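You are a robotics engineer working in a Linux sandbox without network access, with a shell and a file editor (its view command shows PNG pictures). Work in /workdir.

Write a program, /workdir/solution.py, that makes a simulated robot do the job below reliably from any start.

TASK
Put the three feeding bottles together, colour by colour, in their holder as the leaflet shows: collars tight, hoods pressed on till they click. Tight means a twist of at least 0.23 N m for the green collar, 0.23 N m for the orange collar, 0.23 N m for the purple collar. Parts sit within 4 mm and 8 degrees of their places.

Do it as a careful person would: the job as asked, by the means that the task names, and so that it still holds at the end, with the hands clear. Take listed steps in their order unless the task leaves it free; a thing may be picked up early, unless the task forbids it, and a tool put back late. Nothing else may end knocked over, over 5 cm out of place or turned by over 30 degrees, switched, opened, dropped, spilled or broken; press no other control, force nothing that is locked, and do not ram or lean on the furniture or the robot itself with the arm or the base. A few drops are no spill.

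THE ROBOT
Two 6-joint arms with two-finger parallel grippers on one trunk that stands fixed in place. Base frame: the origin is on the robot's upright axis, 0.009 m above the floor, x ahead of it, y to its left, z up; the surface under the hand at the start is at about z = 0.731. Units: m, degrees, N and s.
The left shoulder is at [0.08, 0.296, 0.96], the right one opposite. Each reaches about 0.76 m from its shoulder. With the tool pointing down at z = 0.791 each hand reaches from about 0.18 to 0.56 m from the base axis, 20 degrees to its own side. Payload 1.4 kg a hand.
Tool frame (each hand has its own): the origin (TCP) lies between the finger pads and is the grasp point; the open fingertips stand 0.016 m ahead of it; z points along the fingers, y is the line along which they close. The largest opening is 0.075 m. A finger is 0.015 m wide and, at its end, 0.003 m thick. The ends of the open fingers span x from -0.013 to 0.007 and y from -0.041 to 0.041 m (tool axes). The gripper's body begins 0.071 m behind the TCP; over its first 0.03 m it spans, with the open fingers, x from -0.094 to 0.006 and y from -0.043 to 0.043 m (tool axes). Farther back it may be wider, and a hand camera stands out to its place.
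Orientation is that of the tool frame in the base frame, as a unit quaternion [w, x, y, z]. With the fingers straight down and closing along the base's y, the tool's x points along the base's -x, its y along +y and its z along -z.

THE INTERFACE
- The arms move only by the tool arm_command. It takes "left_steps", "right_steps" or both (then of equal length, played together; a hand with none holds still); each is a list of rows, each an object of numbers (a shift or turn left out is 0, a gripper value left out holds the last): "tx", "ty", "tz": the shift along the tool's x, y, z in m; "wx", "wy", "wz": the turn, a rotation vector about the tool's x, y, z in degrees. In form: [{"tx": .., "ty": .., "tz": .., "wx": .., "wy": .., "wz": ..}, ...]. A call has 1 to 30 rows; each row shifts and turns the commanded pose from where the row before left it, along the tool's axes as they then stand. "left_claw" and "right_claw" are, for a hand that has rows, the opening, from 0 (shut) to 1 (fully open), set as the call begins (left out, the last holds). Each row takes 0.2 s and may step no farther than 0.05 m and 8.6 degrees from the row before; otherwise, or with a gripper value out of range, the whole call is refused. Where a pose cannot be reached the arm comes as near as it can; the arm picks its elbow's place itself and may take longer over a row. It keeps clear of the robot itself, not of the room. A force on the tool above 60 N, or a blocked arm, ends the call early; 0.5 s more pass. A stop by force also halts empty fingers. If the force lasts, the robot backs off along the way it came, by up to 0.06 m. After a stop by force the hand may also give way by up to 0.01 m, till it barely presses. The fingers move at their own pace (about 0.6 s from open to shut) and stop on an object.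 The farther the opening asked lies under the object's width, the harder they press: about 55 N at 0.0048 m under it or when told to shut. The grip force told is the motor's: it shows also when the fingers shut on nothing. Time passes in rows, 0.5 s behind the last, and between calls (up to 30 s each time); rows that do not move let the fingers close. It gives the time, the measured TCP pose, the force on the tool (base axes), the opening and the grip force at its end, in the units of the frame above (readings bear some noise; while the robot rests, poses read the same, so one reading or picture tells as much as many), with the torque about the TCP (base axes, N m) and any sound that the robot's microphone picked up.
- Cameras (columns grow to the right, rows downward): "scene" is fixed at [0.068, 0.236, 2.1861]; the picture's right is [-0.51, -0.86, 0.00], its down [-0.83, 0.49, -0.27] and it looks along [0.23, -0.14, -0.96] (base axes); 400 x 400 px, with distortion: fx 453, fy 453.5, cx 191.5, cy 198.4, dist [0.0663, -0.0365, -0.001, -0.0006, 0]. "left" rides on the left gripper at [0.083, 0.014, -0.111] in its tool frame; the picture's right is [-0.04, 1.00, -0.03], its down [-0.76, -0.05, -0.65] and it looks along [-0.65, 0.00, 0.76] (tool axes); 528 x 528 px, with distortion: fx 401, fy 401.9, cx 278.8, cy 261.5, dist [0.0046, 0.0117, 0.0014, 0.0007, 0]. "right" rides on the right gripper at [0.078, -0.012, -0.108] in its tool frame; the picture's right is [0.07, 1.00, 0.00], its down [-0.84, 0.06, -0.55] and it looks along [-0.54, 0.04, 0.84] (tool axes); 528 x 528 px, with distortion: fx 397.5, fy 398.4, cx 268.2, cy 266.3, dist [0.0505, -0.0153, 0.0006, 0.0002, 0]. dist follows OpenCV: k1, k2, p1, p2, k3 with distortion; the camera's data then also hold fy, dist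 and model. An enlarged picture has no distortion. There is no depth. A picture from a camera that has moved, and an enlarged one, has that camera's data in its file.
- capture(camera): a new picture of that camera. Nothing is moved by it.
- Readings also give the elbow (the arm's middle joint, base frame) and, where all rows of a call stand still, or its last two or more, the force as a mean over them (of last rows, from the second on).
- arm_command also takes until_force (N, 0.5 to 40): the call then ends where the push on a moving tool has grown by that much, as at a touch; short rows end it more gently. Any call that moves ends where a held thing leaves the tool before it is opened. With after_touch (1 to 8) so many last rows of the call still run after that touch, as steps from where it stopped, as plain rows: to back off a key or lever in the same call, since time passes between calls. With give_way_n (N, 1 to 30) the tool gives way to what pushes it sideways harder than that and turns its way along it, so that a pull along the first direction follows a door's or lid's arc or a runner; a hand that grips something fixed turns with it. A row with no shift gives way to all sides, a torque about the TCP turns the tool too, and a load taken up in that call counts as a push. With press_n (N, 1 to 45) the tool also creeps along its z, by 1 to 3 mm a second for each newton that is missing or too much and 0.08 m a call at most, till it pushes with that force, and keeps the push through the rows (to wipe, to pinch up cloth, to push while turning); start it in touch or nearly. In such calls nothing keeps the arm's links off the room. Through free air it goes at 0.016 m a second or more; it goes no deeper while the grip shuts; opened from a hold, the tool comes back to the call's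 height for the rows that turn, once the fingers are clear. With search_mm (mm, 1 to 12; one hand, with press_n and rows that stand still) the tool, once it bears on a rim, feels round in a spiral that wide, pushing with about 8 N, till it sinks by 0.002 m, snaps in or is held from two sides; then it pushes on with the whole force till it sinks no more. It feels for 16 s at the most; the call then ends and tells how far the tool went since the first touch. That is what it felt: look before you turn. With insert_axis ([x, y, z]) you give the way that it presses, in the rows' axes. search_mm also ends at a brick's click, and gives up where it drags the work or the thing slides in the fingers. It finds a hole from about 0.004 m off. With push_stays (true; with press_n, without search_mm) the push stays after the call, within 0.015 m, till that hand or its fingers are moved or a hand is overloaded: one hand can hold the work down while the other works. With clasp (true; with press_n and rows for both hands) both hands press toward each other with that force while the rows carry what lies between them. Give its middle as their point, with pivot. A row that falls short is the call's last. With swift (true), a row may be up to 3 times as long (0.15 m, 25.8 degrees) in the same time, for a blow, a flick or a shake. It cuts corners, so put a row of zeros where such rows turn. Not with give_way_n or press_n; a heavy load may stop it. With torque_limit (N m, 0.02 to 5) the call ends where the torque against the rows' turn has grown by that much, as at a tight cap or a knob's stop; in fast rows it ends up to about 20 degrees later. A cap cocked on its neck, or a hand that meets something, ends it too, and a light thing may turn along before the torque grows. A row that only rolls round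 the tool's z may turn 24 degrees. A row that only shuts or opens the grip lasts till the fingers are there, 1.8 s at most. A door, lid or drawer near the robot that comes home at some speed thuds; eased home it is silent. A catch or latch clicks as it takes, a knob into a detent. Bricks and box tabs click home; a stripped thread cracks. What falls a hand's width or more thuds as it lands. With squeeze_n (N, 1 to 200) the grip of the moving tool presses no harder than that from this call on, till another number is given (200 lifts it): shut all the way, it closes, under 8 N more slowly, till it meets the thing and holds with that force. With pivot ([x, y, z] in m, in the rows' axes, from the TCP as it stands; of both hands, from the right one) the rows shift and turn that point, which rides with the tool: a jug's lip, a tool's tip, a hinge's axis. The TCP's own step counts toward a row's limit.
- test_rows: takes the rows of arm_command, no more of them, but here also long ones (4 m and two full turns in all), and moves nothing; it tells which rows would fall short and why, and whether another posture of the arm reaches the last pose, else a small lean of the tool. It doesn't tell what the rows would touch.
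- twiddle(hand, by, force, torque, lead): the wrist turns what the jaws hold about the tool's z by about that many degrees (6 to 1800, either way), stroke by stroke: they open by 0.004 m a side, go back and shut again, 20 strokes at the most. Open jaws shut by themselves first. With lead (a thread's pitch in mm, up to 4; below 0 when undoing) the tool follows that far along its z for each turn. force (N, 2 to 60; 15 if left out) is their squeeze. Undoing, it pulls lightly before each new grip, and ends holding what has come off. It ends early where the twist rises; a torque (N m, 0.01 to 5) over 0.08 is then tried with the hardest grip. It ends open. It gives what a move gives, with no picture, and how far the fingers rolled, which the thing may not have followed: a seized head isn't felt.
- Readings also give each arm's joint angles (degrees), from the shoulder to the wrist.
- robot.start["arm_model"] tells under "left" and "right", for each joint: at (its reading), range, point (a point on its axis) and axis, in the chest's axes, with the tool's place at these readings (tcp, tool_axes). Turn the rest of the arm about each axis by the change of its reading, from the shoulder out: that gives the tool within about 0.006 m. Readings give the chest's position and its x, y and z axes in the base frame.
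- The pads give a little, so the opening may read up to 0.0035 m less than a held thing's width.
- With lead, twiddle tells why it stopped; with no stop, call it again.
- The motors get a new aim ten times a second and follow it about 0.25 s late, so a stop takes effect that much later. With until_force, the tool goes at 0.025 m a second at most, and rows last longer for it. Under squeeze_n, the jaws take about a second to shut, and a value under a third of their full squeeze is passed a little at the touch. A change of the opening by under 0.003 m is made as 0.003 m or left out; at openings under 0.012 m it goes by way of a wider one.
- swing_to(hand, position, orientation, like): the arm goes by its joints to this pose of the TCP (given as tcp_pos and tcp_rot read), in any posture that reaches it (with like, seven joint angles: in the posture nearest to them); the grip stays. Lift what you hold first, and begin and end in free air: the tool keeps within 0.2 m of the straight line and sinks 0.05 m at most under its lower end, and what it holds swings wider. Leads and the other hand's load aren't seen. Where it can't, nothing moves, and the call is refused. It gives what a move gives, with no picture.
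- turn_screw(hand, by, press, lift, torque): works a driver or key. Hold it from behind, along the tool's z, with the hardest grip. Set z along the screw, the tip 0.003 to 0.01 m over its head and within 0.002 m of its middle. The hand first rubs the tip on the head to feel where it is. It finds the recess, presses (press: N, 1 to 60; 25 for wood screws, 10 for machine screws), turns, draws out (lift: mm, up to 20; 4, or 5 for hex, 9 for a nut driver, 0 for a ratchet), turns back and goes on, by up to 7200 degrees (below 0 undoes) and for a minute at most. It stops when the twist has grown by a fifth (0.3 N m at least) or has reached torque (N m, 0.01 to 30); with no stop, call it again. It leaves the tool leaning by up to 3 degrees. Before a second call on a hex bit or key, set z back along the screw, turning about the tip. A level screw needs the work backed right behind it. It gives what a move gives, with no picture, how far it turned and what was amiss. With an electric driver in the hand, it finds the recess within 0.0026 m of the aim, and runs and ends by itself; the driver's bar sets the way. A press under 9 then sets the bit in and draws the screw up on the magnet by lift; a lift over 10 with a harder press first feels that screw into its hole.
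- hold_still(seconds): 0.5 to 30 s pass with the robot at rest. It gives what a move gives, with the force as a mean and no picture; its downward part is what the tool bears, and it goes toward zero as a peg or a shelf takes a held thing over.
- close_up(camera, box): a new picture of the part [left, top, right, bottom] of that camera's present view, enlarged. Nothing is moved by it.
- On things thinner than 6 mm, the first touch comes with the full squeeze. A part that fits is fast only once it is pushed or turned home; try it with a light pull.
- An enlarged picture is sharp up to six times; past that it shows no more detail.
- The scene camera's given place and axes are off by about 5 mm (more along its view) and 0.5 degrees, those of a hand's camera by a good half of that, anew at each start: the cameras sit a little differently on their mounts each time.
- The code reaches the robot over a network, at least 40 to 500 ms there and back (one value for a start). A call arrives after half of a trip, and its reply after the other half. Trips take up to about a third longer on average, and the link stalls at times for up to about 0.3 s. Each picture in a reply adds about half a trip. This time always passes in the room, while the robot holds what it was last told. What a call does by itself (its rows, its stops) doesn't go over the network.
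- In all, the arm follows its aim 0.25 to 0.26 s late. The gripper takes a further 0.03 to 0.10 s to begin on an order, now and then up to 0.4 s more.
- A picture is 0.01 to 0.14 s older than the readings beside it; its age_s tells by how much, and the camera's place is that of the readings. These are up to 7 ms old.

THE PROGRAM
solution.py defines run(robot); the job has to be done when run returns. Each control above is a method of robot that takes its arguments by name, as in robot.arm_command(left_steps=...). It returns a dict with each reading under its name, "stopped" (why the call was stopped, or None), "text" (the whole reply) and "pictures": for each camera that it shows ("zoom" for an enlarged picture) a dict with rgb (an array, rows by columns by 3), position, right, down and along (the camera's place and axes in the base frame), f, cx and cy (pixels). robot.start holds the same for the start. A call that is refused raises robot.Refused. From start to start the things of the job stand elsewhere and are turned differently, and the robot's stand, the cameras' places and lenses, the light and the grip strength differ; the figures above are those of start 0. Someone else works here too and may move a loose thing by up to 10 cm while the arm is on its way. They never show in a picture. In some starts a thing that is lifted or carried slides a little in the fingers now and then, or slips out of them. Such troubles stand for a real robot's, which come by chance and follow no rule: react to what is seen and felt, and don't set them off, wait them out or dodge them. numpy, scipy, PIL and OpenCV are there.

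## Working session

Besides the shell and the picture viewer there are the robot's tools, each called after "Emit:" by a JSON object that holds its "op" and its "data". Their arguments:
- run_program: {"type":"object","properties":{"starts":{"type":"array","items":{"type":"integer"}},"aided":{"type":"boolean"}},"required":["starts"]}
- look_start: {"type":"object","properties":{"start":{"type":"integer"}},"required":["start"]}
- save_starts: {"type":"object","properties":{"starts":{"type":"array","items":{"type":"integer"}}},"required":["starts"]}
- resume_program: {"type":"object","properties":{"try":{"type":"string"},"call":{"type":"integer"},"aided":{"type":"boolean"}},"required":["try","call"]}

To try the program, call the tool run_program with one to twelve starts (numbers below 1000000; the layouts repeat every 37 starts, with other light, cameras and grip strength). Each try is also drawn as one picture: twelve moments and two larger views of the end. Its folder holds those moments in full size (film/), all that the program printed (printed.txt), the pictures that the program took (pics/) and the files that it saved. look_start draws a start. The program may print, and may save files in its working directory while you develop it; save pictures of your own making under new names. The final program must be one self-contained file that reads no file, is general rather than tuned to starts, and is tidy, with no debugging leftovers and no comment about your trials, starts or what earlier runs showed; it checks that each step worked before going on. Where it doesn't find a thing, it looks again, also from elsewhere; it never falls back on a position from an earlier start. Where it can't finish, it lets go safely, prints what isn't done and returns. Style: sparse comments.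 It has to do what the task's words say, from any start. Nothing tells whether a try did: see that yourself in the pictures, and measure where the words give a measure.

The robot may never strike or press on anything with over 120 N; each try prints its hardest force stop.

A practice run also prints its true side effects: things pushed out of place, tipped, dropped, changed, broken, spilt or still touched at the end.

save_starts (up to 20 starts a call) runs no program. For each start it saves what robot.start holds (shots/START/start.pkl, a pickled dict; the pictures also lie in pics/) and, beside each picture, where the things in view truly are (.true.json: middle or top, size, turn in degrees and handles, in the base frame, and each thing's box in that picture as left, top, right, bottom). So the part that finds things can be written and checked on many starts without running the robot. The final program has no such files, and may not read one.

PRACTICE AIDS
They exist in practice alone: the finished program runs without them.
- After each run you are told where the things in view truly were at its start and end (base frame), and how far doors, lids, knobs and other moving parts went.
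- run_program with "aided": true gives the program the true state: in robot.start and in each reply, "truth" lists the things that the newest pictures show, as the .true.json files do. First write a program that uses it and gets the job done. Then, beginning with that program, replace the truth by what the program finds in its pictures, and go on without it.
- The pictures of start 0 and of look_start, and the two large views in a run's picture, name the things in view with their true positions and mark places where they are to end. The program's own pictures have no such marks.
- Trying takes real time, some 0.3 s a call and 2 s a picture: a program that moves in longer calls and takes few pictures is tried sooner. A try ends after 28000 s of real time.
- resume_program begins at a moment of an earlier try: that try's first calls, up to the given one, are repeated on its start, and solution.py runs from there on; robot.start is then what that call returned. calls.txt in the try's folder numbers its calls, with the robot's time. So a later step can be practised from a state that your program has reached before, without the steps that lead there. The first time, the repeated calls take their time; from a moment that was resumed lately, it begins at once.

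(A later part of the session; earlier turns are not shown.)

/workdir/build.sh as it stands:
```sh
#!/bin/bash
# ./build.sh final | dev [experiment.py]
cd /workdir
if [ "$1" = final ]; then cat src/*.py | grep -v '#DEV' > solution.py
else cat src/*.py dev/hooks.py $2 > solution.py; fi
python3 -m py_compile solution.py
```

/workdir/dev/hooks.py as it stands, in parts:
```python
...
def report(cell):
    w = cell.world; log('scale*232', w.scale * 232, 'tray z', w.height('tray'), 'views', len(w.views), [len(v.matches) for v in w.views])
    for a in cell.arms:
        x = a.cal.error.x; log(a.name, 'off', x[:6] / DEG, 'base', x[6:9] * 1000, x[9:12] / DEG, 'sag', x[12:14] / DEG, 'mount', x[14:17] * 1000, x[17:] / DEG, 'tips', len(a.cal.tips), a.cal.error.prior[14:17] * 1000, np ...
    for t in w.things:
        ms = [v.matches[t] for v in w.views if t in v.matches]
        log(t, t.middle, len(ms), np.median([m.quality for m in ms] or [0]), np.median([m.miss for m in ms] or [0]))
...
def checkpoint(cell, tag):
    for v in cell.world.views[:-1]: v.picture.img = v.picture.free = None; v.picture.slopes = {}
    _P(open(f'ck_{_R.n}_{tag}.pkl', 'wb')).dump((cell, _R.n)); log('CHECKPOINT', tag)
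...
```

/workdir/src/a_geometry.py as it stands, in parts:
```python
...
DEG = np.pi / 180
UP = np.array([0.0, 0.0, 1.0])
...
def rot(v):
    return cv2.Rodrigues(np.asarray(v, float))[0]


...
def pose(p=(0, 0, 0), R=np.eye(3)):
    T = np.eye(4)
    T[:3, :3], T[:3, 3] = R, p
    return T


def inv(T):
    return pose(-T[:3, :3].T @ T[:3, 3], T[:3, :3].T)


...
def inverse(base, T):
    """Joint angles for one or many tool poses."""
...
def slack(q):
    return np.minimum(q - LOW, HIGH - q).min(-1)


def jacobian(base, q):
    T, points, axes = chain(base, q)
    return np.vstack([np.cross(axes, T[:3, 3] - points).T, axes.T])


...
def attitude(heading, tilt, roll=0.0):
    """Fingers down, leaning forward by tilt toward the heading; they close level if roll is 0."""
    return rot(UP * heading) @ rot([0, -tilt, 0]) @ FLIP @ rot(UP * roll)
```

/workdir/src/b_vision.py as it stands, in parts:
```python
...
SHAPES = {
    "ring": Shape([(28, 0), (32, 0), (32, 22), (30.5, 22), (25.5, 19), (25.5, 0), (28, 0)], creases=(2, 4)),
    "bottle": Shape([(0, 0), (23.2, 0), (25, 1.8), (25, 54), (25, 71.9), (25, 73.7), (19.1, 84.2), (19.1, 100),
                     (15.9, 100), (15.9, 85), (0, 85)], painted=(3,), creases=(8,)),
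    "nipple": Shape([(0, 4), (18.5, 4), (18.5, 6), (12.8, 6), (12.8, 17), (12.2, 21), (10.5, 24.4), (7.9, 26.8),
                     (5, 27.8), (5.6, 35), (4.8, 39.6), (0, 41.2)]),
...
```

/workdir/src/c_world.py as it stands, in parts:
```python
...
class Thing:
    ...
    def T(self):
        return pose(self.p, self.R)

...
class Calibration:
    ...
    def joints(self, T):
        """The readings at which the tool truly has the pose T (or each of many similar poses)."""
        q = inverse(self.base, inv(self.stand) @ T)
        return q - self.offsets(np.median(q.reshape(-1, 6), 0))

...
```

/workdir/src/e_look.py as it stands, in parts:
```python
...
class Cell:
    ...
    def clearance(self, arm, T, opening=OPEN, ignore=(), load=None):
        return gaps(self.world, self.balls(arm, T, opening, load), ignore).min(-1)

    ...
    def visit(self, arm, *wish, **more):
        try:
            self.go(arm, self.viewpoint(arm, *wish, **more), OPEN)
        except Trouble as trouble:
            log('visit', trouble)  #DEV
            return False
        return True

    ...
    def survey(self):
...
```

```bash
cd /workdir && cat src/d_arm.py src/e_look.py src/f_job.py dev/hooks.py
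```

```text
# ---------------------------------------------------------------- moving an arm

OPEN = 0.075
SHAKE_SIGNS = np.array([1, 1, -1, 1, -1, -1])


class Arm:
    """Drives one arm along joint paths and keeps track of where it is aimed."""

    def __init__(self, robot, name):
        self.robot, self.name, self.side = robot, name, 1 if name == "left" else -1
        start = robot.start
        points = start["arm_model"][name]["point"]
        self.base = np.r_[points[0][:2], points[1][2]] + start["chest position"]
        self.note(start)
        self.cal = Calibration(self.base, inv(self.tcp(self.read)) @ camera_pose(start["pictures"][name]))
        self.aim = self.read.copy()
        self.droop, self.play = np.zeros(6), np.zeros(6)
        self.lags = [np.array([0.6, 1.5, 1.5, 1.3, 1.2, 1.1]) * DEG] * 2
        self.load = None

    def tcp(self, q):
        return chain(self.base, q)[0]

    def note(self, reply):
        w, x, y, z = reply[self.name + "_tcp_rot"]
        self.read = inverse(self.base, pose(reply[self.name + "_tcp_pos"], Rotation.from_quat([x, y, z, w]).as_matrix()))
        self.opening = reply[self.name + "_gripper_width"]
        self.force, self.moment = np.array(reply[self.name + "_force"]), np.array(reply[self.name + "_moment"])
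        self.reply = reply
        return reply

    @property
    def tool(self):
        return self.cal.tool(self.read + self.play)

    @property
    def friction(self):
        """How far each joint stays behind its aim."""
        return np.nanmean(self.lags, 0)

    def joints(self, T):
        return self.cal.joints(T) - self.play

    def rows(self, path):
        poses = [self.tcp(q) for q in [self.aim, *path]]
        steps = [inv(A) @ B for A, B in zip(poses, poses[1:])]
        steps = np.array([np.r_[D[:3, 3], rotvec(D[:3, :3]) / DEG] for D in steps])
        long = (np.linalg.norm(steps.reshape(-1, 2, 3), axis=2) > [0.049, 8.5]).any()
        rows = [dict(zip(("tx", "ty", "tz", "wx", "wy", "wz"), map(float, s))) for s in steps]
        return {self.name + "_steps": rows}, {"swift": True} if long else {}

    def allowed(self, path):
        picks = np.unique(np.linspace(0, len(path) - 1, 30).round().astype(int))
        return "fall short" not in self.robot.test_rows(**self.rows([path[i] for i in picks])[0])["text"]

    def follow(self, path, opening=None, **options):
        if opening is not None:
            options[self.name + "_claw"] = float(np.clip(opening / OPEN, 0, 1))
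        for i in range(0, len(path), 30):
            rows, pace = self.rows(path[i:i + 30])
            reply = self.note(self.robot.arm_command(**rows, **pace, **options))
            self.aim = np.array(path[i:i + 30][-1])
            if reply["stopped"] or "out of reach" in reply["text"]:
                self.anchor()
                raise Trouble(f"the {self.name} arm was stopped ({reply['stopped'] or 'out of reach'})")
        return reply

    def anchor(self):
        """Makes the aim known again by setting it to where the arm is."""
        q = self.read
        T = self.tcp(q)
        x, y, z, w = Rotation.from_matrix(T[:3, :3]).as_quat()
        try:
            self.note(self.robot.swing_to(hand=self.name, position=T[:3, 3].tolist(), orientation=[w, x, y, z]))
        except self.robot.Refused:
            pass
        self.aim = q

    def eased(self, a, b, pace=1.0):
        """A joint path from a to b that starts and ends gently."""
        twist = jacobian(self.base, (a + b) / 2) @ (b - a)
        need = max(np.linalg.norm(twist[:3]) / 0.03, np.linalg.norm(twist[3:]) / (5.3 * DEG), np.abs(b - a).max() / (8 * DEG))
        n = int(need / pace) + 2
        return [a + (b - a) * (1 - np.cos(np.pi * i / n)) / 2 for i in range(1, n + 1)]

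    def travel(self, path, **options):
        way = path[-1] - path[max(0, len(path) - 6)]
        self.follow(path, **options)
        self.lags.append(np.where(np.abs(way) > 3 * DEG, (self.aim - self.read) * np.sign(way), np.nan))
        self.play = np.zeros(6)

    def shaken(self, path, sizes):
        """Wiggles each joint about the path so that friction doesn't hold it to one side."""
        return [q + self.friction * SHAKE_SIGNS * size * (-1) ** i for i, (q, size) in enumerate(zip(path, sizes))]

    def glide(self, T, step=0.004, size=1.6, **options):
        """Goes straight and exactly to the true pose T."""
        A = self.cal.tool(self.aim + self.droop + self.play)
        way, w = T[:3, 3] - A[:3, 3], rotvec(T[:3, :3] @ A[:3, :3].T)
        n = min(int(max(np.linalg.norm(way) / step, np.linalg.norm(w) / (2 * DEG))) + 1, 23)
        path = [self.joints(pose(A[:3, 3] + way * i / n, rot(w * i / n) @ A[:3, :3])) - self.droop
                for i in range(1, n + 1)]
        self.follow(self.shaken(path + path[-1:] * 6, np.r_[[size] * n, np.linspace(size, 0.8, 6)]) + path[-1:], **options)

    def settle(self, T, tolerance=0.001, tries=4):
        """Comes to rest at T in free air, and learns how far the joints droop there."""
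        for _ in range(tries):
            self.glide(T, size=2.0)
            self.droop += 0.7 * (self.read - self.aim - self.droop)
            log('settle', (self.tool[:3, 3] - T[:3, 3]) * 1000, (self.read - self.joints(T)) / DEG)  #DEV
            if np.linalg.norm(self.tool[:3, 3] - T[:3, 3]) < tolerance:
                break

    def jaws(self, opening, squeeze=200):
        rows = 5 if squeeze < 200 else 3
        self.follow([self.aim] * rows, opening, squeeze_n=squeeze)


# ---------------------------------------------------------------- keeping clear

FINGER_BALLS = np.array([(4, 13, 3), (-4, 13, 3), (4, 0, 6), (-15, 0, 6), (2, -18, 11), (-15, -18, 11),
                         (-33, -18, 11), (0, -36, 17), (-25, -36, 17), (-50, -36, 15), (-3, -55, 23),
                         (-30, -55, 23), (-58, -55, 23), (-85, -58, 22)]) / 1000
BODY_BALLS = np.array([(x, y, -85, 21) for x in (-10, -44, -78) for y in (-32, 0, 32)]
                      + [(-44, 0, -120, 36), (-44, 0, -166, 45), (15, 0, -118, 12), (38, 0, -118, 14),
                         (60, 0, -118, 16), (88, 0, -115, 28)]) / 1000


def hand_balls(opening):
    x, z, thick = FINGER_BALLS.T
    return np.vstack([np.c_[x, side * (opening + thick) / 2, z, thick / 2] for side in (1, -1)] + [BODY_BALLS])


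def arm_balls(base, q):
    """Balls round the forearm and wrist for one or many postures."""
    yaw, upper, fore, wrist = np.moveaxis(np.cumsum((q - ZERO)[..., :4] * [0, 1, 1, 1], -1) + q[..., :1] * [1, 0, 0, 0], -1, 0)

    def link(x, z, pitch):
        r = x * np.cos(pitch) + z * np.sin(pitch)
        return np.stack([r * np.cos(yaw), r * np.sin(yaw), z * np.cos(pitch) - x * np.sin(pitch), 0 * r], -1)

    elbow = np.r_[base, 0.045] + link(LINKS[1, 0], 0, 0 * yaw) + link(0, LINKS[2, 2], upper)
    reach = link(LINKS[3, 0], LINKS[3, 2], fore)
    return np.stack([elbow + reach * k / 4 for k in range(5)] + [elbow + reach + link(0.06, -0.074, wrist)], -2)


def box_gap(X, low, high):
    d = np.maximum(low - X, X - high)
    return np.linalg.norm(np.maximum(d, 0), axis=-1) + np.minimum(d.max(-1), 0)


def gaps(world, balls, ignore=()):
    """How far each ball (x, y, z, radius) is from the things, the leaflet and the beam under the shoulders."""
    X, s, floor = balls[..., :3], world.scale, world.height("tray")
    gap = box_gap(X, [-0.2, -0.52, 0.83], [0.15, 0.52, 0.9])
    for t in world.things:
        if t not in ignore:
            x = apply(inv(t.T), X)
            rz = np.stack([np.hypot(x[..., 0], x[..., 1]), x[..., 2]], -1)
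            gap = np.minimum(gap, box_gap(rz, [-1, 0], [t.shape.radius * s, t.shape.height * s]))
    if world.bench is not None:
        ahead, aside, up = np.moveaxis(apply(inv(world.bench), X), -1, 0)
        gap = np.minimum(gap, np.max([(0.13 + 0.5 * up - ahead) * 0.9, np.abs(aside) - 0.25, up - 0.28], 0))
    rim = np.where(balls[..., 3] > 0.006, 0.012, -0.008)
    return np.minimum(gap, X[..., 2] - floor - rim) - balls[..., 3]


# ---------------------------------------------------------------- looking and getting about

class Load:
    """A thing in a hand, and its pose T in the tool frame."""

    def __init__(self, thing, T):
        self.thing, self.T = thing, T


class Cell:
    """The two arms in their surroundings."""

    def __init__(self, robot):
        self.robot, self.world = robot, World()
        self.arms = self.left, self.right = Arm(robot, "left"), Arm(robot, "right")

    def other(self, arm):
        return self.right if arm is self.left else self.left

    def balls(self, arm, T, opening, load=None):
        own = hand_balls(opening)
        if load:
            shape, s = load.thing.shape, self.world.scale
            rim = [(shape.radius * np.cos(a), shape.radius * np.sin(a), z) for a in np.arange(8) * np.pi / 4
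                   for z in (0, shape.height / 2)] + [(0, 0, 0)]
            own = np.vstack([own, np.c_[apply(load.T, np.array(rim) * s), np.full(len(rim), 0.002)]])
        X = own[:, :3] @ np.swapaxes(T[..., :3, :3], -1, -2) + T[..., None, :3, 3]
        hand = np.concatenate([X, np.broadcast_to(own[:, 3:], X.shape[:-1] + (1,))], -1)
        return np.concatenate([hand, arm_balls(arm.base, inverse(arm.base, T))], -2)

    def clearance(self, arm, T, opening=OPEN, ignore=(), load=None):
        return gaps(self.world, self.balls(arm, T, opening, load), ignore).min(-1)

    def routes(self, arm, goal):
        """Joint paths to a posture, the direct one first, then over higher and nearer ways."""
        def lifted(q, up, back):
            for share in (1, 0.7, 0.4, 0.2):
                T = arm.tcp(q)
                T[:3, 3] += share * (UP * up - back * np.r_[np.cos(q[0]), np.sin(q[0]), 0])
                via = inverse(arm.base, T)
                if slack(via) > -12 * DEG:
                    return np.clip(via, LOW, HIGH)
            return q

        yield arm.eased(arm.aim, goal)
        for up, back in ((0.04, 0), (0.08, 0.01), (0.12, 0.03), (0.1, 0.1), (0.18, 0.08), (0.24, 0.14)):
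            stops = [arm.aim, lifted(arm.aim, up, back), lifted(goal, up, back), goal]
            yield [q for a, b in zip(stops, stops[1:]) for q in arm.eased(a, b)]

    def go(self, arm, T, opening=None, ignore=()):
        """Takes the tool through free air to the true pose T."""
        rated = []
        for path in self.routes(arm, arm.cal.joints(T) - arm.droop):
            poses = np.array([arm.cal.tool(q) for q in path])
            gap = self.clearance(arm, poses, max(opening or 0, arm.opening), ignore, arm.load)
            ends = [gap[i] - 0.003 + 0.15 * np.linalg.norm(poses[:, :3, 3] - poses[i, :3, 3], axis=1) for i in (0, -1)]
            spare = (gap - np.minimum(np.minimum(*ends), 0.03)).min()
            if spare >= 0 and arm.allowed(path):
                return arm.travel(path, opening=opening)
            if spare < 0 < gap[2:].min(initial=1):
                rated.append((spare, path))
        for _, path in sorted(rated, key=lambda r: -r[0]):
            if arm.allowed(path):
                log('tight route', _)  #DEV
                return arm.travel(path, opening=opening)
        raise Trouble(f"no free way for the {arm.name} arm")

    def park(self, arm):
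        heading = arm.side * 35 * DEG
        T = pose(arm.base + rot(UP * heading) @ [0.24, 0, 0.06], attitude(heading, 10 * DEG))
        if np.linalg.norm(arm.tool[:3, 3] - T[:3, 3]) > 0.05:
            self.go(arm, T)

    def snap(self, arm):
        view = View(self.world, arm.cal, self.robot.capture(camera=arm.name)["pictures"][arm.name], arm.opening)
        if arm.opening > 0.07 and len(arm.cal.tips) < 12:
            arm.cal.note_fingertips(*view.picture.fingertips(arm.cal.given_mount, arm.opening))
        return view

    def look(self, arm, reach=10):
        view = self.snap(arm)
        held = [Thing(arm.load.thing.kind, arm.load.thing.colour, view.tool @ arm.load.T)] if arm.load else []
        self.world.register(view, reach, held)
        arm.read, arm.play = view.read, view.play.x
        show(view)  #DEV
        return view

    def viewpoint(self, arm, point, distance, turn=0, tilt=15, roll=0):
        """A tool pose whose camera shows the point, as near to the wished distance and attitude as can be."""
        bearing = np.arctan2(*(point - arm.base)[1::-1])
        wishes = np.array([(d, a, b, c) for d in (1, 0.85, 0.7, 1.25) for a in range(-90, 91, 15)
                           for b in range(-15, 51, 5) for c in {roll, roll / 2, 0}])
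        mount = arm.cal.mount
        sight = mount[:3, :3] @ unit(np.array([0, -0.3, 1]))
        T = np.array([pose(point, attitude(bearing + a * DEG, b * DEG, c * DEG))
                      @ pose(-mount[:3, 3] - sight * d * distance) for d, a, b, c in wishes])
        balls = self.balls(arm, T, OPEN)
        low = (balls[..., 2] - balls[..., 3]).min(-1) - self.world.height("tray")
        ok = (slack(arm.cal.joints(T)) > 2 * DEG) & (gaps(self.world, balls).min(-1) > 0.04)
        ok &= low > (0.15 if self.world.bench is not None else np.where(np.hypot(T[:, 0, 3], T[:, 1, 3]) > 0.5, 0.31, 0.2))
        if not ok.any():
            raise Trouble(f"the {arm.name} camera can't be brought to look there")
        cost = (((wishes - [1, turn, tilt, roll]) / [0.15, 30, 15, 40]) ** 2).sum(1)
        return T[np.argmin(np.where(ok, cost, np.inf))]

    def visit(self, arm, *wish, **more):
        try:
            self.go(arm, self.viewpoint(arm, *wish, **more), OPEN)
        except Trouble as trouble:
            log('visit', trouble)  #DEV
            return False
        return True

    def adopt(self, sightings, wanted):
        """Enters the likeliest sighting for each wanted thing into the map, and returns what is still wanted."""
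        wanted = list(wanted)

        def support(sighting):
            thing, _, match = sighting
            return match.quality + 0.03 * min(3, sum(
                str(t) == str(thing) and flat(t.p, thing.p) < 0.025 and m.quality > 0.65 for t, _, m in sightings))

        for thing, view, match in sorted(sightings, key=support, reverse=True):
            apart = all(flat(t.p, thing.p) > 0.8 * (t.shape.radius + thing.shape.radius) for t in self.world.things)
            if (thing.kind, thing.colour) in wanted and apart and support((thing, view, match)) > 0.72:
                wanted.remove((thing.kind, thing.colour))
                self.world.things.append(thing)
                view.matches[thing] = match
                if view not in self.world.views:
                    self.world.views.append(view)
                log('adopt', thing, thing.p, match.quality, support((thing, view, match)))  #DEV
        return wanted

    def scan(self, arm, wanted):
        """Looks over the arm's side of the table till the wanted things are found."""
        world, views = self.world, []
        for bearing, far, turn, roll in ((0, 0.36, 0, 0), (-40, 0.42, 0, 0), (-15, 0.54, 0, 0), (-50, 0.6, 0, 0),
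                                         (30, 0.32, 0, 0), (15, 0.52, 0, 0), (-25, 0.27, 0, 0), (-65, 0.45, 0, 0),
                                         (-30, 0.66, 0, 0), (0, 0.45, 45, 0), (-35, 0.5, -45, 0)):
            point = np.r_[(arm.base + rot(UP * bearing * arm.side * DEG) @ [far, 0, 0])[:2], world.height("tray")]
            if not self.visit(arm, point, 0.45, turn, 10, roll):
                continue
            views.append(self.look(arm, 40 if not any(v.matches for v in views) else 16))
            wanted = self.adopt(world.sweep(views[-1], dict.fromkeys(wanted)), wanted)
            world.adjust(3, 5)
            rings = sum(t.kind == "ring" for v in views for t in v.matches)
            if not wanted and rings >= 3:
                return
        raise Trouble("not found: " + ", ".join(f"{colour} {kind}" for kind, colour in wanted))

    def calibrate(self, arm, groups):
        """Looks at known things in very different postures, which brings out the arm's errors."""
        wishes = ((0.3, 45, 20, 0), (0.28, -45, 25, 0), (0.26, 0, 5, -60), (0.28, 0, 10, 60), (0.25, 0, 40, 0))
        for i, wish in enumerate(wishes):
            if self.visit(arm, np.mean([t.middle for t in groups[i * len(groups) // len(wishes)]], 0), *wish):
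                self.look(arm, 16)
        for view in [v for v in self.world.views if v.cal is arm.cal]:
            self.world.register(view)

    def survey(self):
        world = self.world
        for arm in self.arms:
            arm.anchor()
        self.park(self.right)
        self.scan(self.left, [(k, c) for k in ("ring", "bottle") for c in COLOURS] + [("nipple", "cream")] * 3)
        centre = np.mean([t.p for t in world.all("ring")], 0)
        world.bench = pose(centre, rot(UP * 0.7 * np.arctan2(centre[1], centre[0])))
        self.calibrate(self.left, [world.all("nipple") + world.all("bottle"), world.all("ring")])
        self.park(self.left)
        self.scan(self.right, [(k, c) for k in ("collar", "hood") for c in COLOURS])
        self.calibrate(self.right, [world.all("collar") + world.all("hood"), world.all("ring")])
        self.park(self.right)


def run(robot):
    cell = Cell(robot)
    cell.survey()
    report(cell)  #DEV
    checkpoint(cell, 'survey')  #DEV

import pickle, time, io, os, traceback
np.set_printoptions(precision=3, suppress=True, linewidth=220)
_LOG = open('log.txt', 'w'); _R = None
def log(*a):
    print(f'[{_R.n} {_R.clock}]', *[round(float(x), 4) if isinstance(x, (float, np.floating)) else (np.round(x, 1) if isinstance(x, np.ndarray) and np.abs(x).max() > 1.5 else x) for x in a], file=_LOG, flush=True)
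class Rec:
    def __init__(s, robot):
        s.r, s.n, s.clock, s.calls, s.start, s.Refused = robot, 0, 0, [], robot.start, robot.Refused
        s.truth = robot.start.get('truth'); s.n0 = 0
    def __getattr__(s, name):
        def call(**k):
            s.n += 1
            try: r = getattr(s.r, name)(**k)
            except s.Refused as e:
                log('REFUSED', name, e); s.calls.append((name, k, e.args)); raise
            s.clock = r.get('clock', s.clock); s.truth = r.get('truth') or s.truth
            s.calls.append((name, k, {**r, 'pictures': {c: {**p, 'rgb': None} for c, p in r['pictures'].items()}}))
            extra = [l for l in r['text'].split('\n') if not l.startswith(('left_', 'right_', 'chest', 'clock', 'taken')) and 'joints allow' not in l and 'of its own' not in l]
            if (extra or r['stopped']) and (name != 'test_rows' or 'short' in r['text']): log('>>', name, r['stopped'], extra)
            return r
        return call
def show(view):
    view.n = _R.n
    if os.environ.get('SHOW'): log('view', ' '.join(f'{t.colour[0]}{t.kind[0]}:{m.quality:.2f}/{m.miss:.1f}' for t, m in view.matches.items()), view.play.x / DEG)
def truths():
    out = []
    for x in _R.truth or []:
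        n = x['name'].split(); c = np.array(x['centre'])
        if n[-1] == 'holder':
            a = np.radians(x['yaw']); out += [('ring', col, c + k * .078 * x['size'][0] / .232 * np.array([np.cos(a), np.sin(a), 0]), x) for k, col in zip((-1, 0, 1), COLOURS)]
        else: out.append((n[-1], n[0].replace('silicone', 'cream'), c, x))
    return out
def report(cell):
    w = cell.world; log('scale*232', w.scale * 232, 'tray z', w.height('tray'), 'views', len(w.views), [len(v.matches) for v in w.views])
    for a in cell.arms:
        x = a.cal.error.x; log(a.name, 'off', x[:6] / DEG, 'base', x[6:9] * 1000, x[9:12] / DEG, 'sag', x[12:14] / DEG, 'mount', x[14:17] * 1000, x[17:] / DEG, 'tips', len(a.cal.tips), a.cal.error.prior[14:17] * 1000, np.std(a.cal.tips, 0) * 1000, 'fric', a.friction / DEG)
    for t in w.things:
        ms = [v.matches[t] for v in w.views if t in v.matches]
        log(t, t.middle, len(ms), np.median([m.quality for m in ms] or [0]), np.median([m.miss for m in ms] or [0]))
class _P(pickle.Pickler):
    def persistent_id(s, o):
        if o is _R: return 'robot'
        if isinstance(o, type) and globals().get(o.__name__) is o and o.__module__ == __name__: return 'class ' + o.__name__
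        if isinstance(o, Shape): return 'shape ' + [k for k, v in SHAPES.items() if v is o][0]
class _U(pickle.Unpickler):
    def persistent_load(s, i):
        return _R if i == 'robot' else globals()[i[6:]] if i[0] == 'c' else SHAPES[i[6:]]
def checkpoint(cell, tag):
    for v in cell.world.views[:-1]: v.picture.img = v.picture.free = None; v.picture.slopes = {}
    _P(open(f'ck_{_R.n}_{tag}.pkl', 'wb')).dump((cell, _R.n)); log('CHECKPOINT', tag)
def restore(path):
    cell, _R.n = _U(open(path, 'rb')).load(); _R.n0 = _R.n
    if 'Job' in globals(): cell.__class__ = Job
    return cell
_run = run
def run(robot):
    global _R
    _R = Rec(robot); t0 = time.process_time()
    try: (experiment if 'experiment' in globals() else _run)(_R)
    except Exception: log(traceback.format_exc()); print('CRASH')
    finally:
        log('cpu', time.process_time() - t0)
        pickle.dump((robot.start, _R.n0, _R.calls), open('calls.pkl', 'wb'))
```

```bash
cd /workdir && cat runs/009_start12/log.txt | cut -c1-220; ls runs/009_start12/pics runs/009_start12; cat dev/mont.py; cat runs/009_start34/log.txt | cut -c1-260
```

```text
[5 5.0] adopt green ring [0.37  0.14  0.749] 0.8389 0.8689
[5 5.0] adopt orange bottle [0.392 0.276 0.745] 0.7538 0.7838
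[5 5.0] adopt purple bottle [0.385 0.405 0.745] 0.6944 0.7244
[8 9.8] adopt orange ring [0.419 0.056 0.75 ] 0.9553 0.9853
[8 9.8] adopt purple ring [ 0.433 -0.02   0.75 ] 0.923 0.953
[17 23.5] adopt green bottle [0.397 0.323 0.741] 0.8326 0.8626
[23 31.7] adopt nipple [0.294 0.301 0.745] 0.9981 1.0281
[23 31.7] adopt nipple [0.31  0.241 0.745] 0.9652 0.9952
[35 50.3] Traceback (most recent call last):
  File "solution.py", line 1036, in run
    try: (experiment if 'experiment' in globals() else _run)(_R)
         ~~~~~~~~~~~~~~~~~~~~~~~~~~~~~~~~~~~~~~~~~~~~~~~~~~~^^^^
  File "solution.py", line 974, in run
    cell.survey()
    ~~~~~~~~~~~^^
  File "solution.py", line 962, in survey
    self.scan(self.left, [(k, c) for k in ("ring", "bottle") for c in COLOURS] + [("nipple", "cream")] * 3)
    ~~~~~~~~~^^^^^^^^^^^^^^^^^^^^^^^^^^^^^^^^^^^^^^^^^^^^^^^^^^^^^^^^^^^^^^^^^^^^^^^^^^^^^^^^^^^^^^^^^^^^^^
  File "solution.py", line 946, in scan
    raise Trouble("not found: " + ", ".join(f"{colour} {kind}" for kind, colour in wanted))
<run_path>.Trouble: not found: cream nipple

[35 50.3] cpu 5.8197
runs/009_start12:
calls.pkl
calls.txt
film
film.png
log.txt
pics
printed.txt
solution.py

runs/009_start12/pics:
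000_left.json
000_left.png
000_right.json
000_right.png
000_scene.json
000_scene.png
006_left.json
006_left.png
009_left.json
009_left.png
013_left.json
013_left.png
017_left.json
017_left.png
021_left.json
021_left.png
024_left.json
024_left.png
028_left.json
028_left.png
031_left.json
031_left.png
035_left.json
035_left.png
038_left.json
038_left.png
042_left.json
042_left.png
import pickle,numpy as np,cv2,json
from PIL import Image
ims=[]
for s in range(37):
    d=pickle.load(open(f'shots/{s}/start.pkl','rb'))
    im=d['pictures']['scene']['rgb'].copy()
    cv2.putText(im,str(s),(5,20),0,0.7,(255,255,0),2)
    ims.append(im)
    p=d['pictures']['scene']
    t=json.load(open(f'shots/{s}/pics/000_scene.true.json'))['things']
    T={x['name']:x for x in t}
    print(s,im.shape,p['position'],round(p['f']),'n',len(t),*[(k[:8],T[k]['centre'],T[k]['yaw']) for k in ['bottle holder','bottle tray','collar tray'] if k in T])
for k in range(0,36,12):
    Image.fromarray(np.vstack([np.hstack(ims[k+4*i:k+4*i+4]) for i in range(3)])).save(f'tmp/m{k}.png')
[7 9.0] adopt nipple [0.369 0.425 0.745] 0.9596 0.9896
[7 9.0] adopt nipple [0.352 0.265 0.745] 0.9505 0.9805
[7 9.0] adopt nipple [0.373 0.324 0.745] 0.9385 0.9685
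[7 9.0] adopt green ring [0.435 0.121 0.749] 0.8639 0.8939
[7 9.0] adopt green bottle [0.534 0.247 0.745] 0.8505 0.8805
[7 9.0] adopt purple bottle [0.45  0.331 0.745] 0.8427 0.8727
[7 9.0] adopt orange bottle [0.547 0.378 0.745] 0.8311 0.8611
[10 14.2] adopt purple ring [ 0.523 -0.031  0.748] 0.9537 0.9837
[10 14.2] adopt orange ring [0.504 0.044 0.748] 0.9519 0.9819
[31 57.3] adopt green hood [ 0.466 -0.276  0.745] 0.9695 0.9995
[31 57.3] adopt green collar [ 0.331 -0.261  0.745] 0.8878 0.9178
[31 57.3] adopt orange collar [ 0.339 -0.337  0.745] 0.8875 0.9175
[31 57.3] adopt purple collar [ 0.342 -0.179  0.745] 0.8531 0.8831
[31 57.3] adopt purple hood [ 0.496 -0.187  0.745] 0.8163 0.8463
[31 57.3] adopt orange hood [ 0.47  -0.352  0.745] 0.794 0.824
[51 98.0] scale*232 229.5832 tray z 0.7458 views 14 [8, 3, 5, 6, 5, 2, 3, 7, 8, 9, 5, 9, 5, 5]
[51 98.0] left off [ 0.   0.3 -0.7 -3.3  0.6  1.3] base [ 1.6 -1.6 -0.2] [-0.236 -0.539  0.002] sag [0.041 0.49 ] mount [-3.  -0.4 -0.3] [-0.025 -0.063 -0.067] tips 7 [-3.1 -0.5 -0.2] [0.156 0.039 0.286] fric [0.435 1.326 1.177 1.142 1.122 0.983]
[51 98.0] right off [ 0.1 -0.1 -0.5 -5.3 -0.6  3.4] base [-1.7  1.6  0. ] [ 0.067 -0.567  0.005] sag [0.056 0.506] mount [-2.2 -2.4  6. ] [ 0.227 -0.057 -0.086] tips 6 [-1.9 -2.4  5.9] [0.297 0.096 0.512] fric [0.548 1.275 1.255 1.164 1.027 1.036]
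[51 98.0] nipple [0.409 0.43  0.766] 3 0.9516 0.2708
[51 98.0] nipple [0.396 0.266 0.766] 2 0.9127 0.2429
[51 98.0] nipple [0.416 0.327 0.767] 4 0.945 0.221
[51 98.0] green ring [0.488 0.118 0.761] 8 0.8149 0.1613
[51 98.0] green bottle [0.594 0.25  0.796] 8 0.8416 0.2674
[51 98.0] purple bottle [0.497 0.337 0.796] 6 0.8717 0.222
[51 98.0] orange bottle [0.606 0.391 0.796] 5 0.893 0.2279
[51 98.0] purple ring [ 0.527 -0.032  0.761] 9 0.8808 0.1888
[51 98.0] orange ring [0.507 0.043 0.761] 9 0.9453 0.1672
[51 98.0] green hood [ 0.483 -0.277  0.768] 4 0.9047 0.2053
[51 98.0] green collar [ 0.347 -0.269  0.756] 4 0.9067 0.2069
[51 98.0] orange collar [ 0.359 -0.343  0.756] 4 0.9536 0.2054
[51 98.0] purple collar [ 0.353 -0.188  0.756] 4 0.8585 0.1854
[51 98.0] purple hood [ 0.508 -0.186  0.768] 6 0.8821 0.2658
[51 98.0] orange hood [ 0.492 -0.352  0.769] 4 0.7974 0.2005
[51 98.0] CHECKPOINT survey
[51 98.0] cpu 8.6137
```

```bash
cd /workdir && cat > dev/m.py <<'E'
import sys,glob,numpy as np,cv2
# m.py out cols files...
out,cols=sys.argv[1],int(sys.argv[2]); fs=sys.argv[3:]
ims=[]
for f in fs:
    im=cv2.imread(f); im=cv2.resize(im,(528,528)) if im.shape[0]!=528 else im
    cv2.putText(im,f.split('/')[-1][:-4],(5,20),0,0.7,(0,255,255),2); ims.append(im)
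while len(ims)%cols: ims.append(0*ims[0])
cv2.imwrite(out,np.vstack([np.hstack(ims[i:i+cols]) for i in range(0,len(ims),cols)]))
E
python3 dev/m.py tmp/a.png 4 runs/009_start12/pics/0{06,09,13,17,21,24,28,31,35,38,42}_left.png; head -20 runs/009_start12/calls.txt
```

```text
1 0.9 s swing_to
2 1.9 s swing_to
3 2.3 s test_rows
4 5.0 s arm_command
5 5.4 s capture
6 7.2 s test_rows
7 9.8 s arm_command
8 10.2 s capture
9 11.4 s test_rows
10 13.7 s arm_command
11 14.0 s capture
12 15.0 s test_rows
13 17.8 s arm_command
14 18.2 s capture
15 19.1 s test_rows
16 23.5 s arm_command
17 23.9 s capture
18 24.9 s test_rows
19 27.3 s arm_command
20 27.6 s capture
```

View /workdir/tmp/a.png

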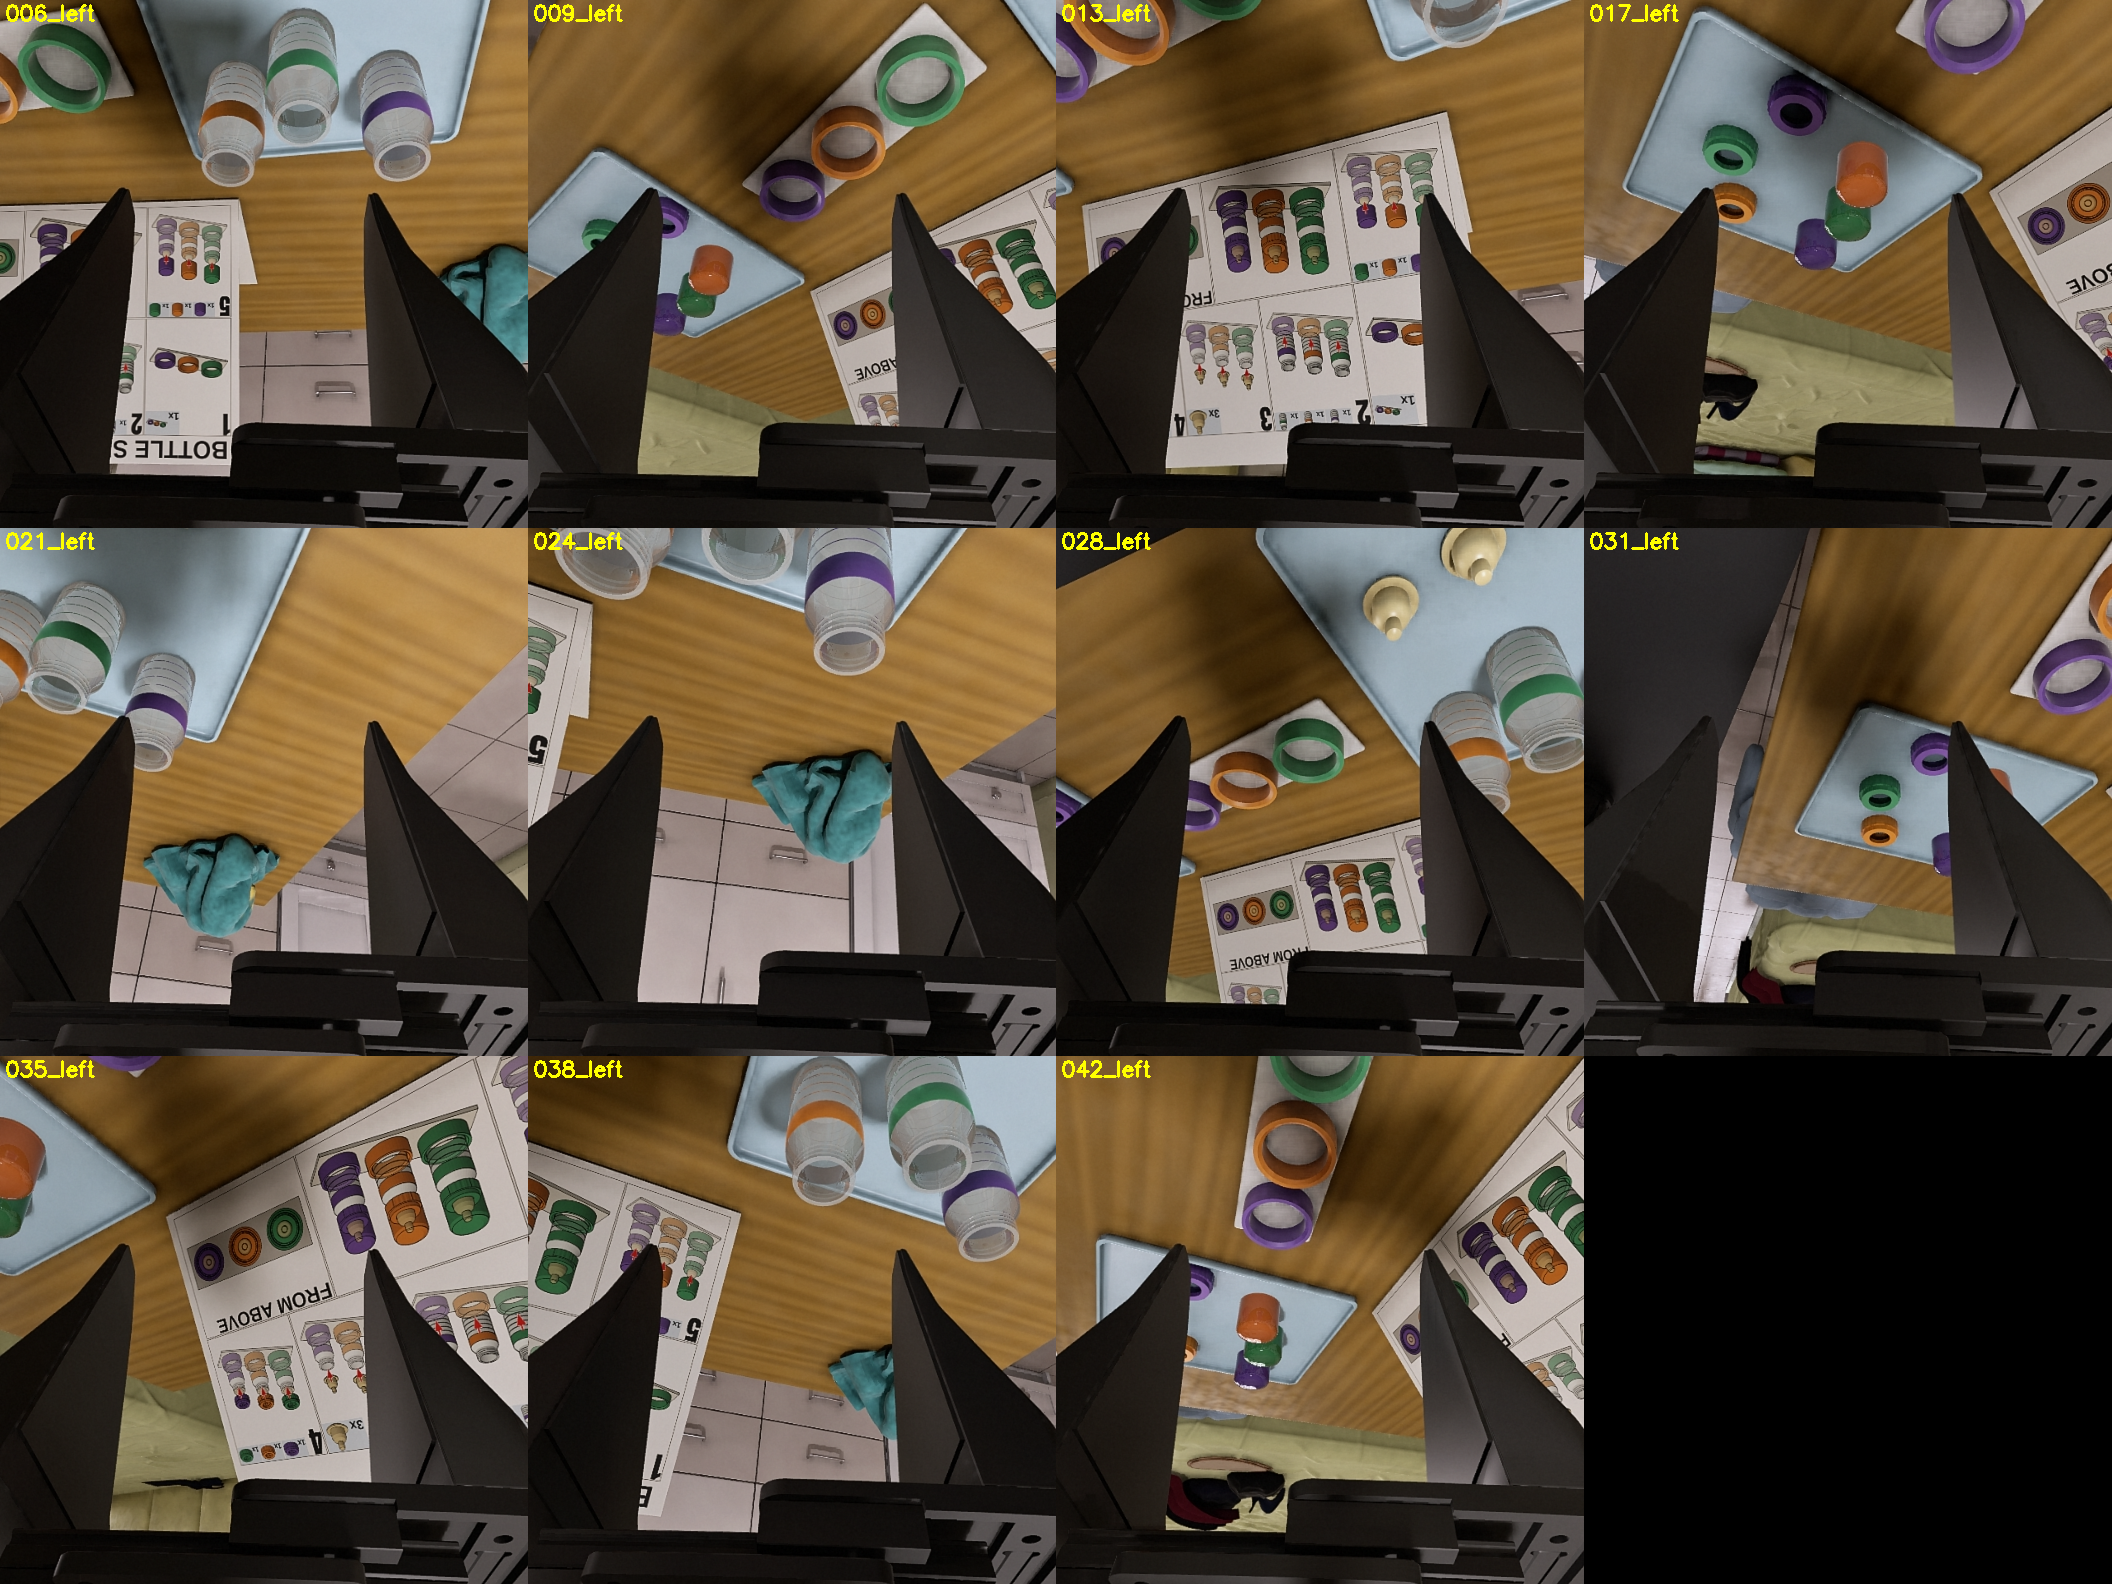

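```bash
cd /workdir && cat > dev/lib.py <<'E'
import sys,glob,pickle,numpy as np
src=''.join(open(f).read() for f in sorted(glob.glob('/workdir/src/*.py')))
exec(src,globals())
np.set_printoptions(precision=3, suppress=True, linewidth=220)
def log(*a): print(*a)
def show(v): pass
class U(pickle.Unpickler):
    def persistent_load(s,i): return None if i=='robot' else globals()[i[6:]] if i[0]=='c' else SHAPES[i[6:]]
def load_ck(p): return U(open(p,'rb')).load()[0]
def tcp_of(r,h):
    w,x,y,z=r[h+'_tcp_rot']; return pose(r[h+'_tcp_pos'],Rotation.from_quat([x,y,z,w]).as_matrix())
E
cat > dev/stiff.py <<'E'
from lib import *
X=[];Y=[]
for d in ['009_start12','009_start19','009_start34']:
    start,n0,calls=pickle.load(open(f'/workdir/runs/{d}/calls.pkl','rb'))
    aim={}
    for name,k,r in calls:
        if name=='swing_to':
            w,x,y,z=k['orientation']; aim[k['hand']]=pose(k['position'],Rotation.from_quat([x,y,z,w]).as_matrix())
        if name=='arm_command':
            for h in ('left','right'):
                if h+'_steps' in k:
                    for s in k[h+'_steps']: aim[h]=aim[h]@pose([s['tx'],s['ty'],s['tz']],rot(np.array([s['wx'],s['wy'],s['wz']])*DEG))
                    pts=start['arm_model'][h]['point']; base=np.r_[pts[0][:2],pts[1][2]]+start['chest position']
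                    q=inverse(base,tcp_of(r,h)); qa=inverse(base,aim[h])
                    tau=jacobian(base,q).T@np.r_[r[h+'_force'],r[h+'_moment']]
                    X.append(qa-q);Y.append(tau); print(d,h,(qa-q)/DEG,tau)
X=np.array(X);Y=np.array(Y)
for j in range(6):
    c=np.polyfit(X[:,j],Y[:,j],1); print(j,c,np.std(np.polyval(c,X[:,j])-Y[:,j]))
E
cd dev && python3 stiff.py | tail -30
```

```text
009_start19 right [ 0.642  1.345 -1.354 -0.778  0.839  1.027] [-0.026  0.318  1.047  0.809 -0.054 -0.139]
009_start19 right [ 0.525  1.313 -1.213  0.649 -0.753 -1.045] [-0.336  0.015  0.297  0.265 -0.149  0.112]
009_start19 right [-0.017  1.295 -1.036  0.637  0.716  1.188] [-0.089  0.703  0.945  0.543  0.    -0.106]
009_start19 right [ 0.41   1.412 -0.801 -0.779  0.529 -1.248] [-0.124  0.177  0.692  0.824 -0.095  0.05 ]
009_start19 right [ 0.14  -1.818  0.942 -1.558  0.725 -0.522] [ 0.132 -0.215 -0.972 -0.655  0.045 -0.035]
009_start19 right [-0.508 -0.768  0.223  0.755 -0.596 -1.029] [-0.022 -0.023 -0.597 -0.567 -0.002  0.022]
009_start34 right [-0.674 -0.989  0.844 -0.787  0.836  0.909] [ 0.191 -0.115 -0.753 -0.555  0.097 -0.052]
009_start34 left [ 0.363 -1.223 -0.818  0.424 -0.809 -1.219] [-0.025  0.124 -0.009 -0.165  0.023 -0.001]
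009_start34 left [-0.398  0.592  1.108 -1.035 -0.057  0.457] [-0.162 -0.191 -0.065  0.113 -0.105  0.007]
009_start34 left [ 0.33   1.084  0.86  -0.916  1.288  1.12 ] [-0.137 -0.522 -0.432 -0.052 -0.071 -0.013]
009_start34 left [ 0.434 -1.446  0.832 -0.87  -0.966 -0.895] [ 0.074 -0.22  -0.556 -0.355  0.077 -0.061]
009_start34 left [-0.603  1.347 -1.341  0.803  0.973  1.004] [-0.053  0.557  1.281  0.92   0.054 -0.129]
009_start34 left [-0.522  1.7   -1.353  0.526  0.918 -0.726] [0.371 0.257 0.999 0.981 0.047 0.155]
009_start34 left [-0.582  1.563 -1.161  0.338  0.926 -0.494] [-0.107  0.943  1.222  0.79  -0.171  0.154]
009_start34 left [ 0.486 -1.386  1.021 -1.411  0.769  0.936] [-0.121  0.072 -0.387 -0.347 -0.054 -0.008]
009_start34 left [ 0.321 -1.261 -0.88   0.665 -0.585 -0.288] [ 0.064  0.315  0.291 -0.116  0.07  -0.025]
009_start34 right [ 0.655  0.551 -1.077  0.784 -0.559 -0.605] [-0.01   0.262  0.724  0.385 -0.016  0.037]
009_start34 right [ 0.446  0.892 -1.502 -0.75  -0.342 -0.568] [-0.228  0.29   0.888  0.525 -0.188  0.105]
009_start34 right [-0.434  0.692  1.041 -1.235  0.949  1.114] [ 0.141 -0.092 -0.229 -0.102  0.105 -0.017]
009_start34 right [ 0.41   0.982 -1.487  0.797 -0.759 -0.796] [-0.143  0.485  1.024  0.58  -0.111  0.149]
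009_start34 right [-0.509 -0.479 -1.508  0.772  0.524  0.908] [ 0.082  0.275  0.269 -0.013  0.119 -0.059]
009_start34 right [ 0.537  1.508 -1.575 -0.647  0.166 -1.12 ] [-0.438  0.658  1.225  0.927 -0.238  0.172]
009_start34 right [ 0.434 -1.9    1.249 -1.387 -0.627  1.24 ] [-0.137 -0.344 -0.805 -0.547 -0.016 -0.001]
009_start34 right [-0.434 -0.835  0.61   0.978  0.594  0.491] [ 0.201  0.111 -0.3   -0.384  0.103 -0.086]
0 [-7.498 -0.011] 0.16751822908002234
1 [8.236 0.105] 0.2665715816777966
2 [-34.963   0.114] 0.35623514318921173
3 [0.228 0.213] 0.5491108234838113
4 [ 0.446 -0.013] 0.10374657458305142
5 [-2.806  0.009] 0.06654208880014106
```

```bash
cd /workdir/dev && cat > stiff2.py <<'E'
exec(open('stiff.py').read().split('X=np.array(X)')[0].replace("X.append(qa-q);Y.append(tau); print(d,h,(qa-q)/DEG,tau)","X.append((jacobian(base,q),qa-q));Y.append(np.r_[r[h+'_force'],r[h+'_moment']])"))
Y=np.array(Y)
A=np.array([-np.linalg.inv(J.T)*d for J,d in X])
for nm,sl in (('F',slice(0,3)),('M',slice(3,6))):
    a=A[:,sl].reshape(-1,6);y=Y[:,sl].ravel(); k=np.linalg.lstsq(a,y,rcond=None)[0]; print(nm,k,np.std(a@k-y),np.std(y))
A=np.array([-np.linalg.pinv(J[:3].T)*d for J,d in X]); a=A.reshape(-1,6);y=Y[:,:3].ravel(); k=np.linalg.lstsq(a,y,rcond=None)[0]; print('pinv F',k,np.std(a@k-y),np.std(y))
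A=np.array([-np.linalg.pinv(J[3:].T)*d for J,d in X]); a=A.reshape(-1,6);y=Y[:,3:].ravel(); k=np.linalg.lstsq(a,y,rcond=None)[0]; print('pinv M',k,np.std(a@k-y),np.std(y))
K=np.array([80,80,80,10,10,10])
for (J,d),y in list(zip(X,Y))[:12]: print(y,-np.linalg.inv(J.T)@(K*d))
E
python3 stiff2.py
```

```text
F [ 9.58  13.106 10.933  0.318  9.5   -1.02 ] 0.7152101862213626 1.5343681808111487
M [-0.58  -0.307 -0.051  0.808  1.21   0.903] 0.022547815349596195 0.02901326650040077
pinv F [10.713 10.173 58.703 11.522 -1.306  8.475] 0.8863606685198753 1.5343681808111487
pinv M [ 0.078 -1.269  0.163  3.762  1.766  2.177] 0.021391950763371848 0.02901326650040077
[ 2.1  -0.3   0.7  -0.03  0.02  0.03] [ 8.035 -2.479  6.783  0.525  2.064  0.076]
[-1.5   1.4  -0.8   0.01 -0.05 -0.03] [-5.351  7.659 -7.206 -1.601 -1.299 -0.022]
[-2.6   0.4  -1.4   0.01  0.02  0.02] [-16.303   2.042  -9.173  -0.66   -3.818   0.039]
[-2.    3.2  -2.4  -0.07 -0.03 -0.03] [-7.832 11.047 -7.871 -2.869 -2.031 -0.145]
[ 1.2  -1.2   0.6   0.   -0.03  0.05] [ 7.306  1.155  5.986 -0.28   1.555  0.03 ]
[-1.7   0.1  -1.7  -0.03  0.06  0.  ] [-8.527  3.128 -3.674 -0.575 -1.919 -0.479]
[ 1.3   0.6   0.8   0.02 -0.02  0.  ] [ 4.639 -2.789  4.723  0.677  0.912  0.237]
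[-0.6   1.7  -1.    0.02 -0.05  0.03] [ -3.302  12.35  -10.317  -2.894  -1.08    0.012]
[-4.1   2.5  -1.3   0.02 -0.02  0.01] [-9.275  3.193 -3.267 -0.723 -2.106  0.085]
[ 2.2  -0.6   1.3  -0.04 -0.04 -0.02] [15.878 -6.326  9.967  1.214  3.878  0.035]
[-3.4   0.3  -0.9   0.   -0.01  0.04] [-16.174   7.403 -11.897  -1.625  -4.119   0.342]
[ 0.9  -0.1   1.1   0.    0.04  0.  ] [ 3.48  -8.648  6.109  1.948  1.14   0.225]
```

```bash
cd /workdir && python3 - <<'E'
import re
s=open('src/e_look.py').read()
a=s.index("        for bearing, far, turn, roll in (")
b=s.index("            point = np.r_[(arm.base")
s=s[:a]+'''        for bearing, far, turn, roll in ((0, 0.3, 0, 0), (-40, 0.38, 0, 0), (-5, 0.45, 0, 0), (-10, 0.2, 0, 0),
                                         (-45, 0.55, 0, 0), (30, 0.27, 0, 0), (-40, 0.22, 0, 0), (15, 0.5, 0, 0),
                                         (5, 0.22, 60, 0), (-20, 0.6, 0, 0), (0, 0.42, 45, 0), (-30, 0.45, -45, 0)):
'''+s[b:]
s=s.replace("self.visit(arm, point, 0.45, turn, 10, roll)","self.visit(arm, point, 0.45, turn, 0, roll)")
open('src/e_look.py','w').write(s)
E
cat > src/f_job.py <<'E'
# ---------------------------------------------------------------- handling

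PAD = np.array([0.0, 0.0, 0.008])
GRIP_HEIGHT = {"bottle": 0.092, "nipple": 0.018, "collar": 0.0105, "hood": 0.025}
GRIP_WIDTH = {"bottle": 0.0382, "nipple": 0.0256, "collar": 0.0484, "hood": 0.0481}
SQUEEZE = {"bottle": 30, "nipple": 10, "collar": 200, "hood": 25}


class Job(Cell):
    def grip(self, kind, tilt):
        return inv(pose(UP * GRIP_HEIGHT[kind] * self.world.scale, attitude(0, tilt * DEG)) @ pose(-PAD))

    def stance(self, arm, held, p, opening, ignore, hover=0.05):
        """The best tool pose that has a thing upright at p, and its cost."""
        bearing = np.arctan2(*(p - arm.base)[1::-1])
        turns = np.arange(-100, 101, 10) * DEG
        lead = np.arctan2(*inv(held)[1::-1, 1]) - np.pi / 2
        T = np.array([pose(p, rot(UP * (bearing + a - lead))) @ inv(held) for a in turns])
        T = np.array([pose(UP * h) @ T for h in (0, hover / 2, hover)])
        room = slack(arm.cal.joints(T)).min(0) / DEG
        gap = self.clearance(arm, T, opening, ignore).min(0)
        cost = (turns / (50 * DEG)) ** 2 + (np.maximum(12 - room, 0) / 5) ** 2 + (np.maximum(0.012 - gap, 0) / 0.003) ** 2
        cost[(room < 0) | (gap < 0)] = np.inf
        return cost.min(), T[0, np.argmin(cost)]


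def run(robot):
    cell = Job(robot)
    cell.survey()
    report(cell)  #DEV
    checkpoint(cell, 'survey')  #DEV
E
./build.sh dev
```

```text
(no output)
```

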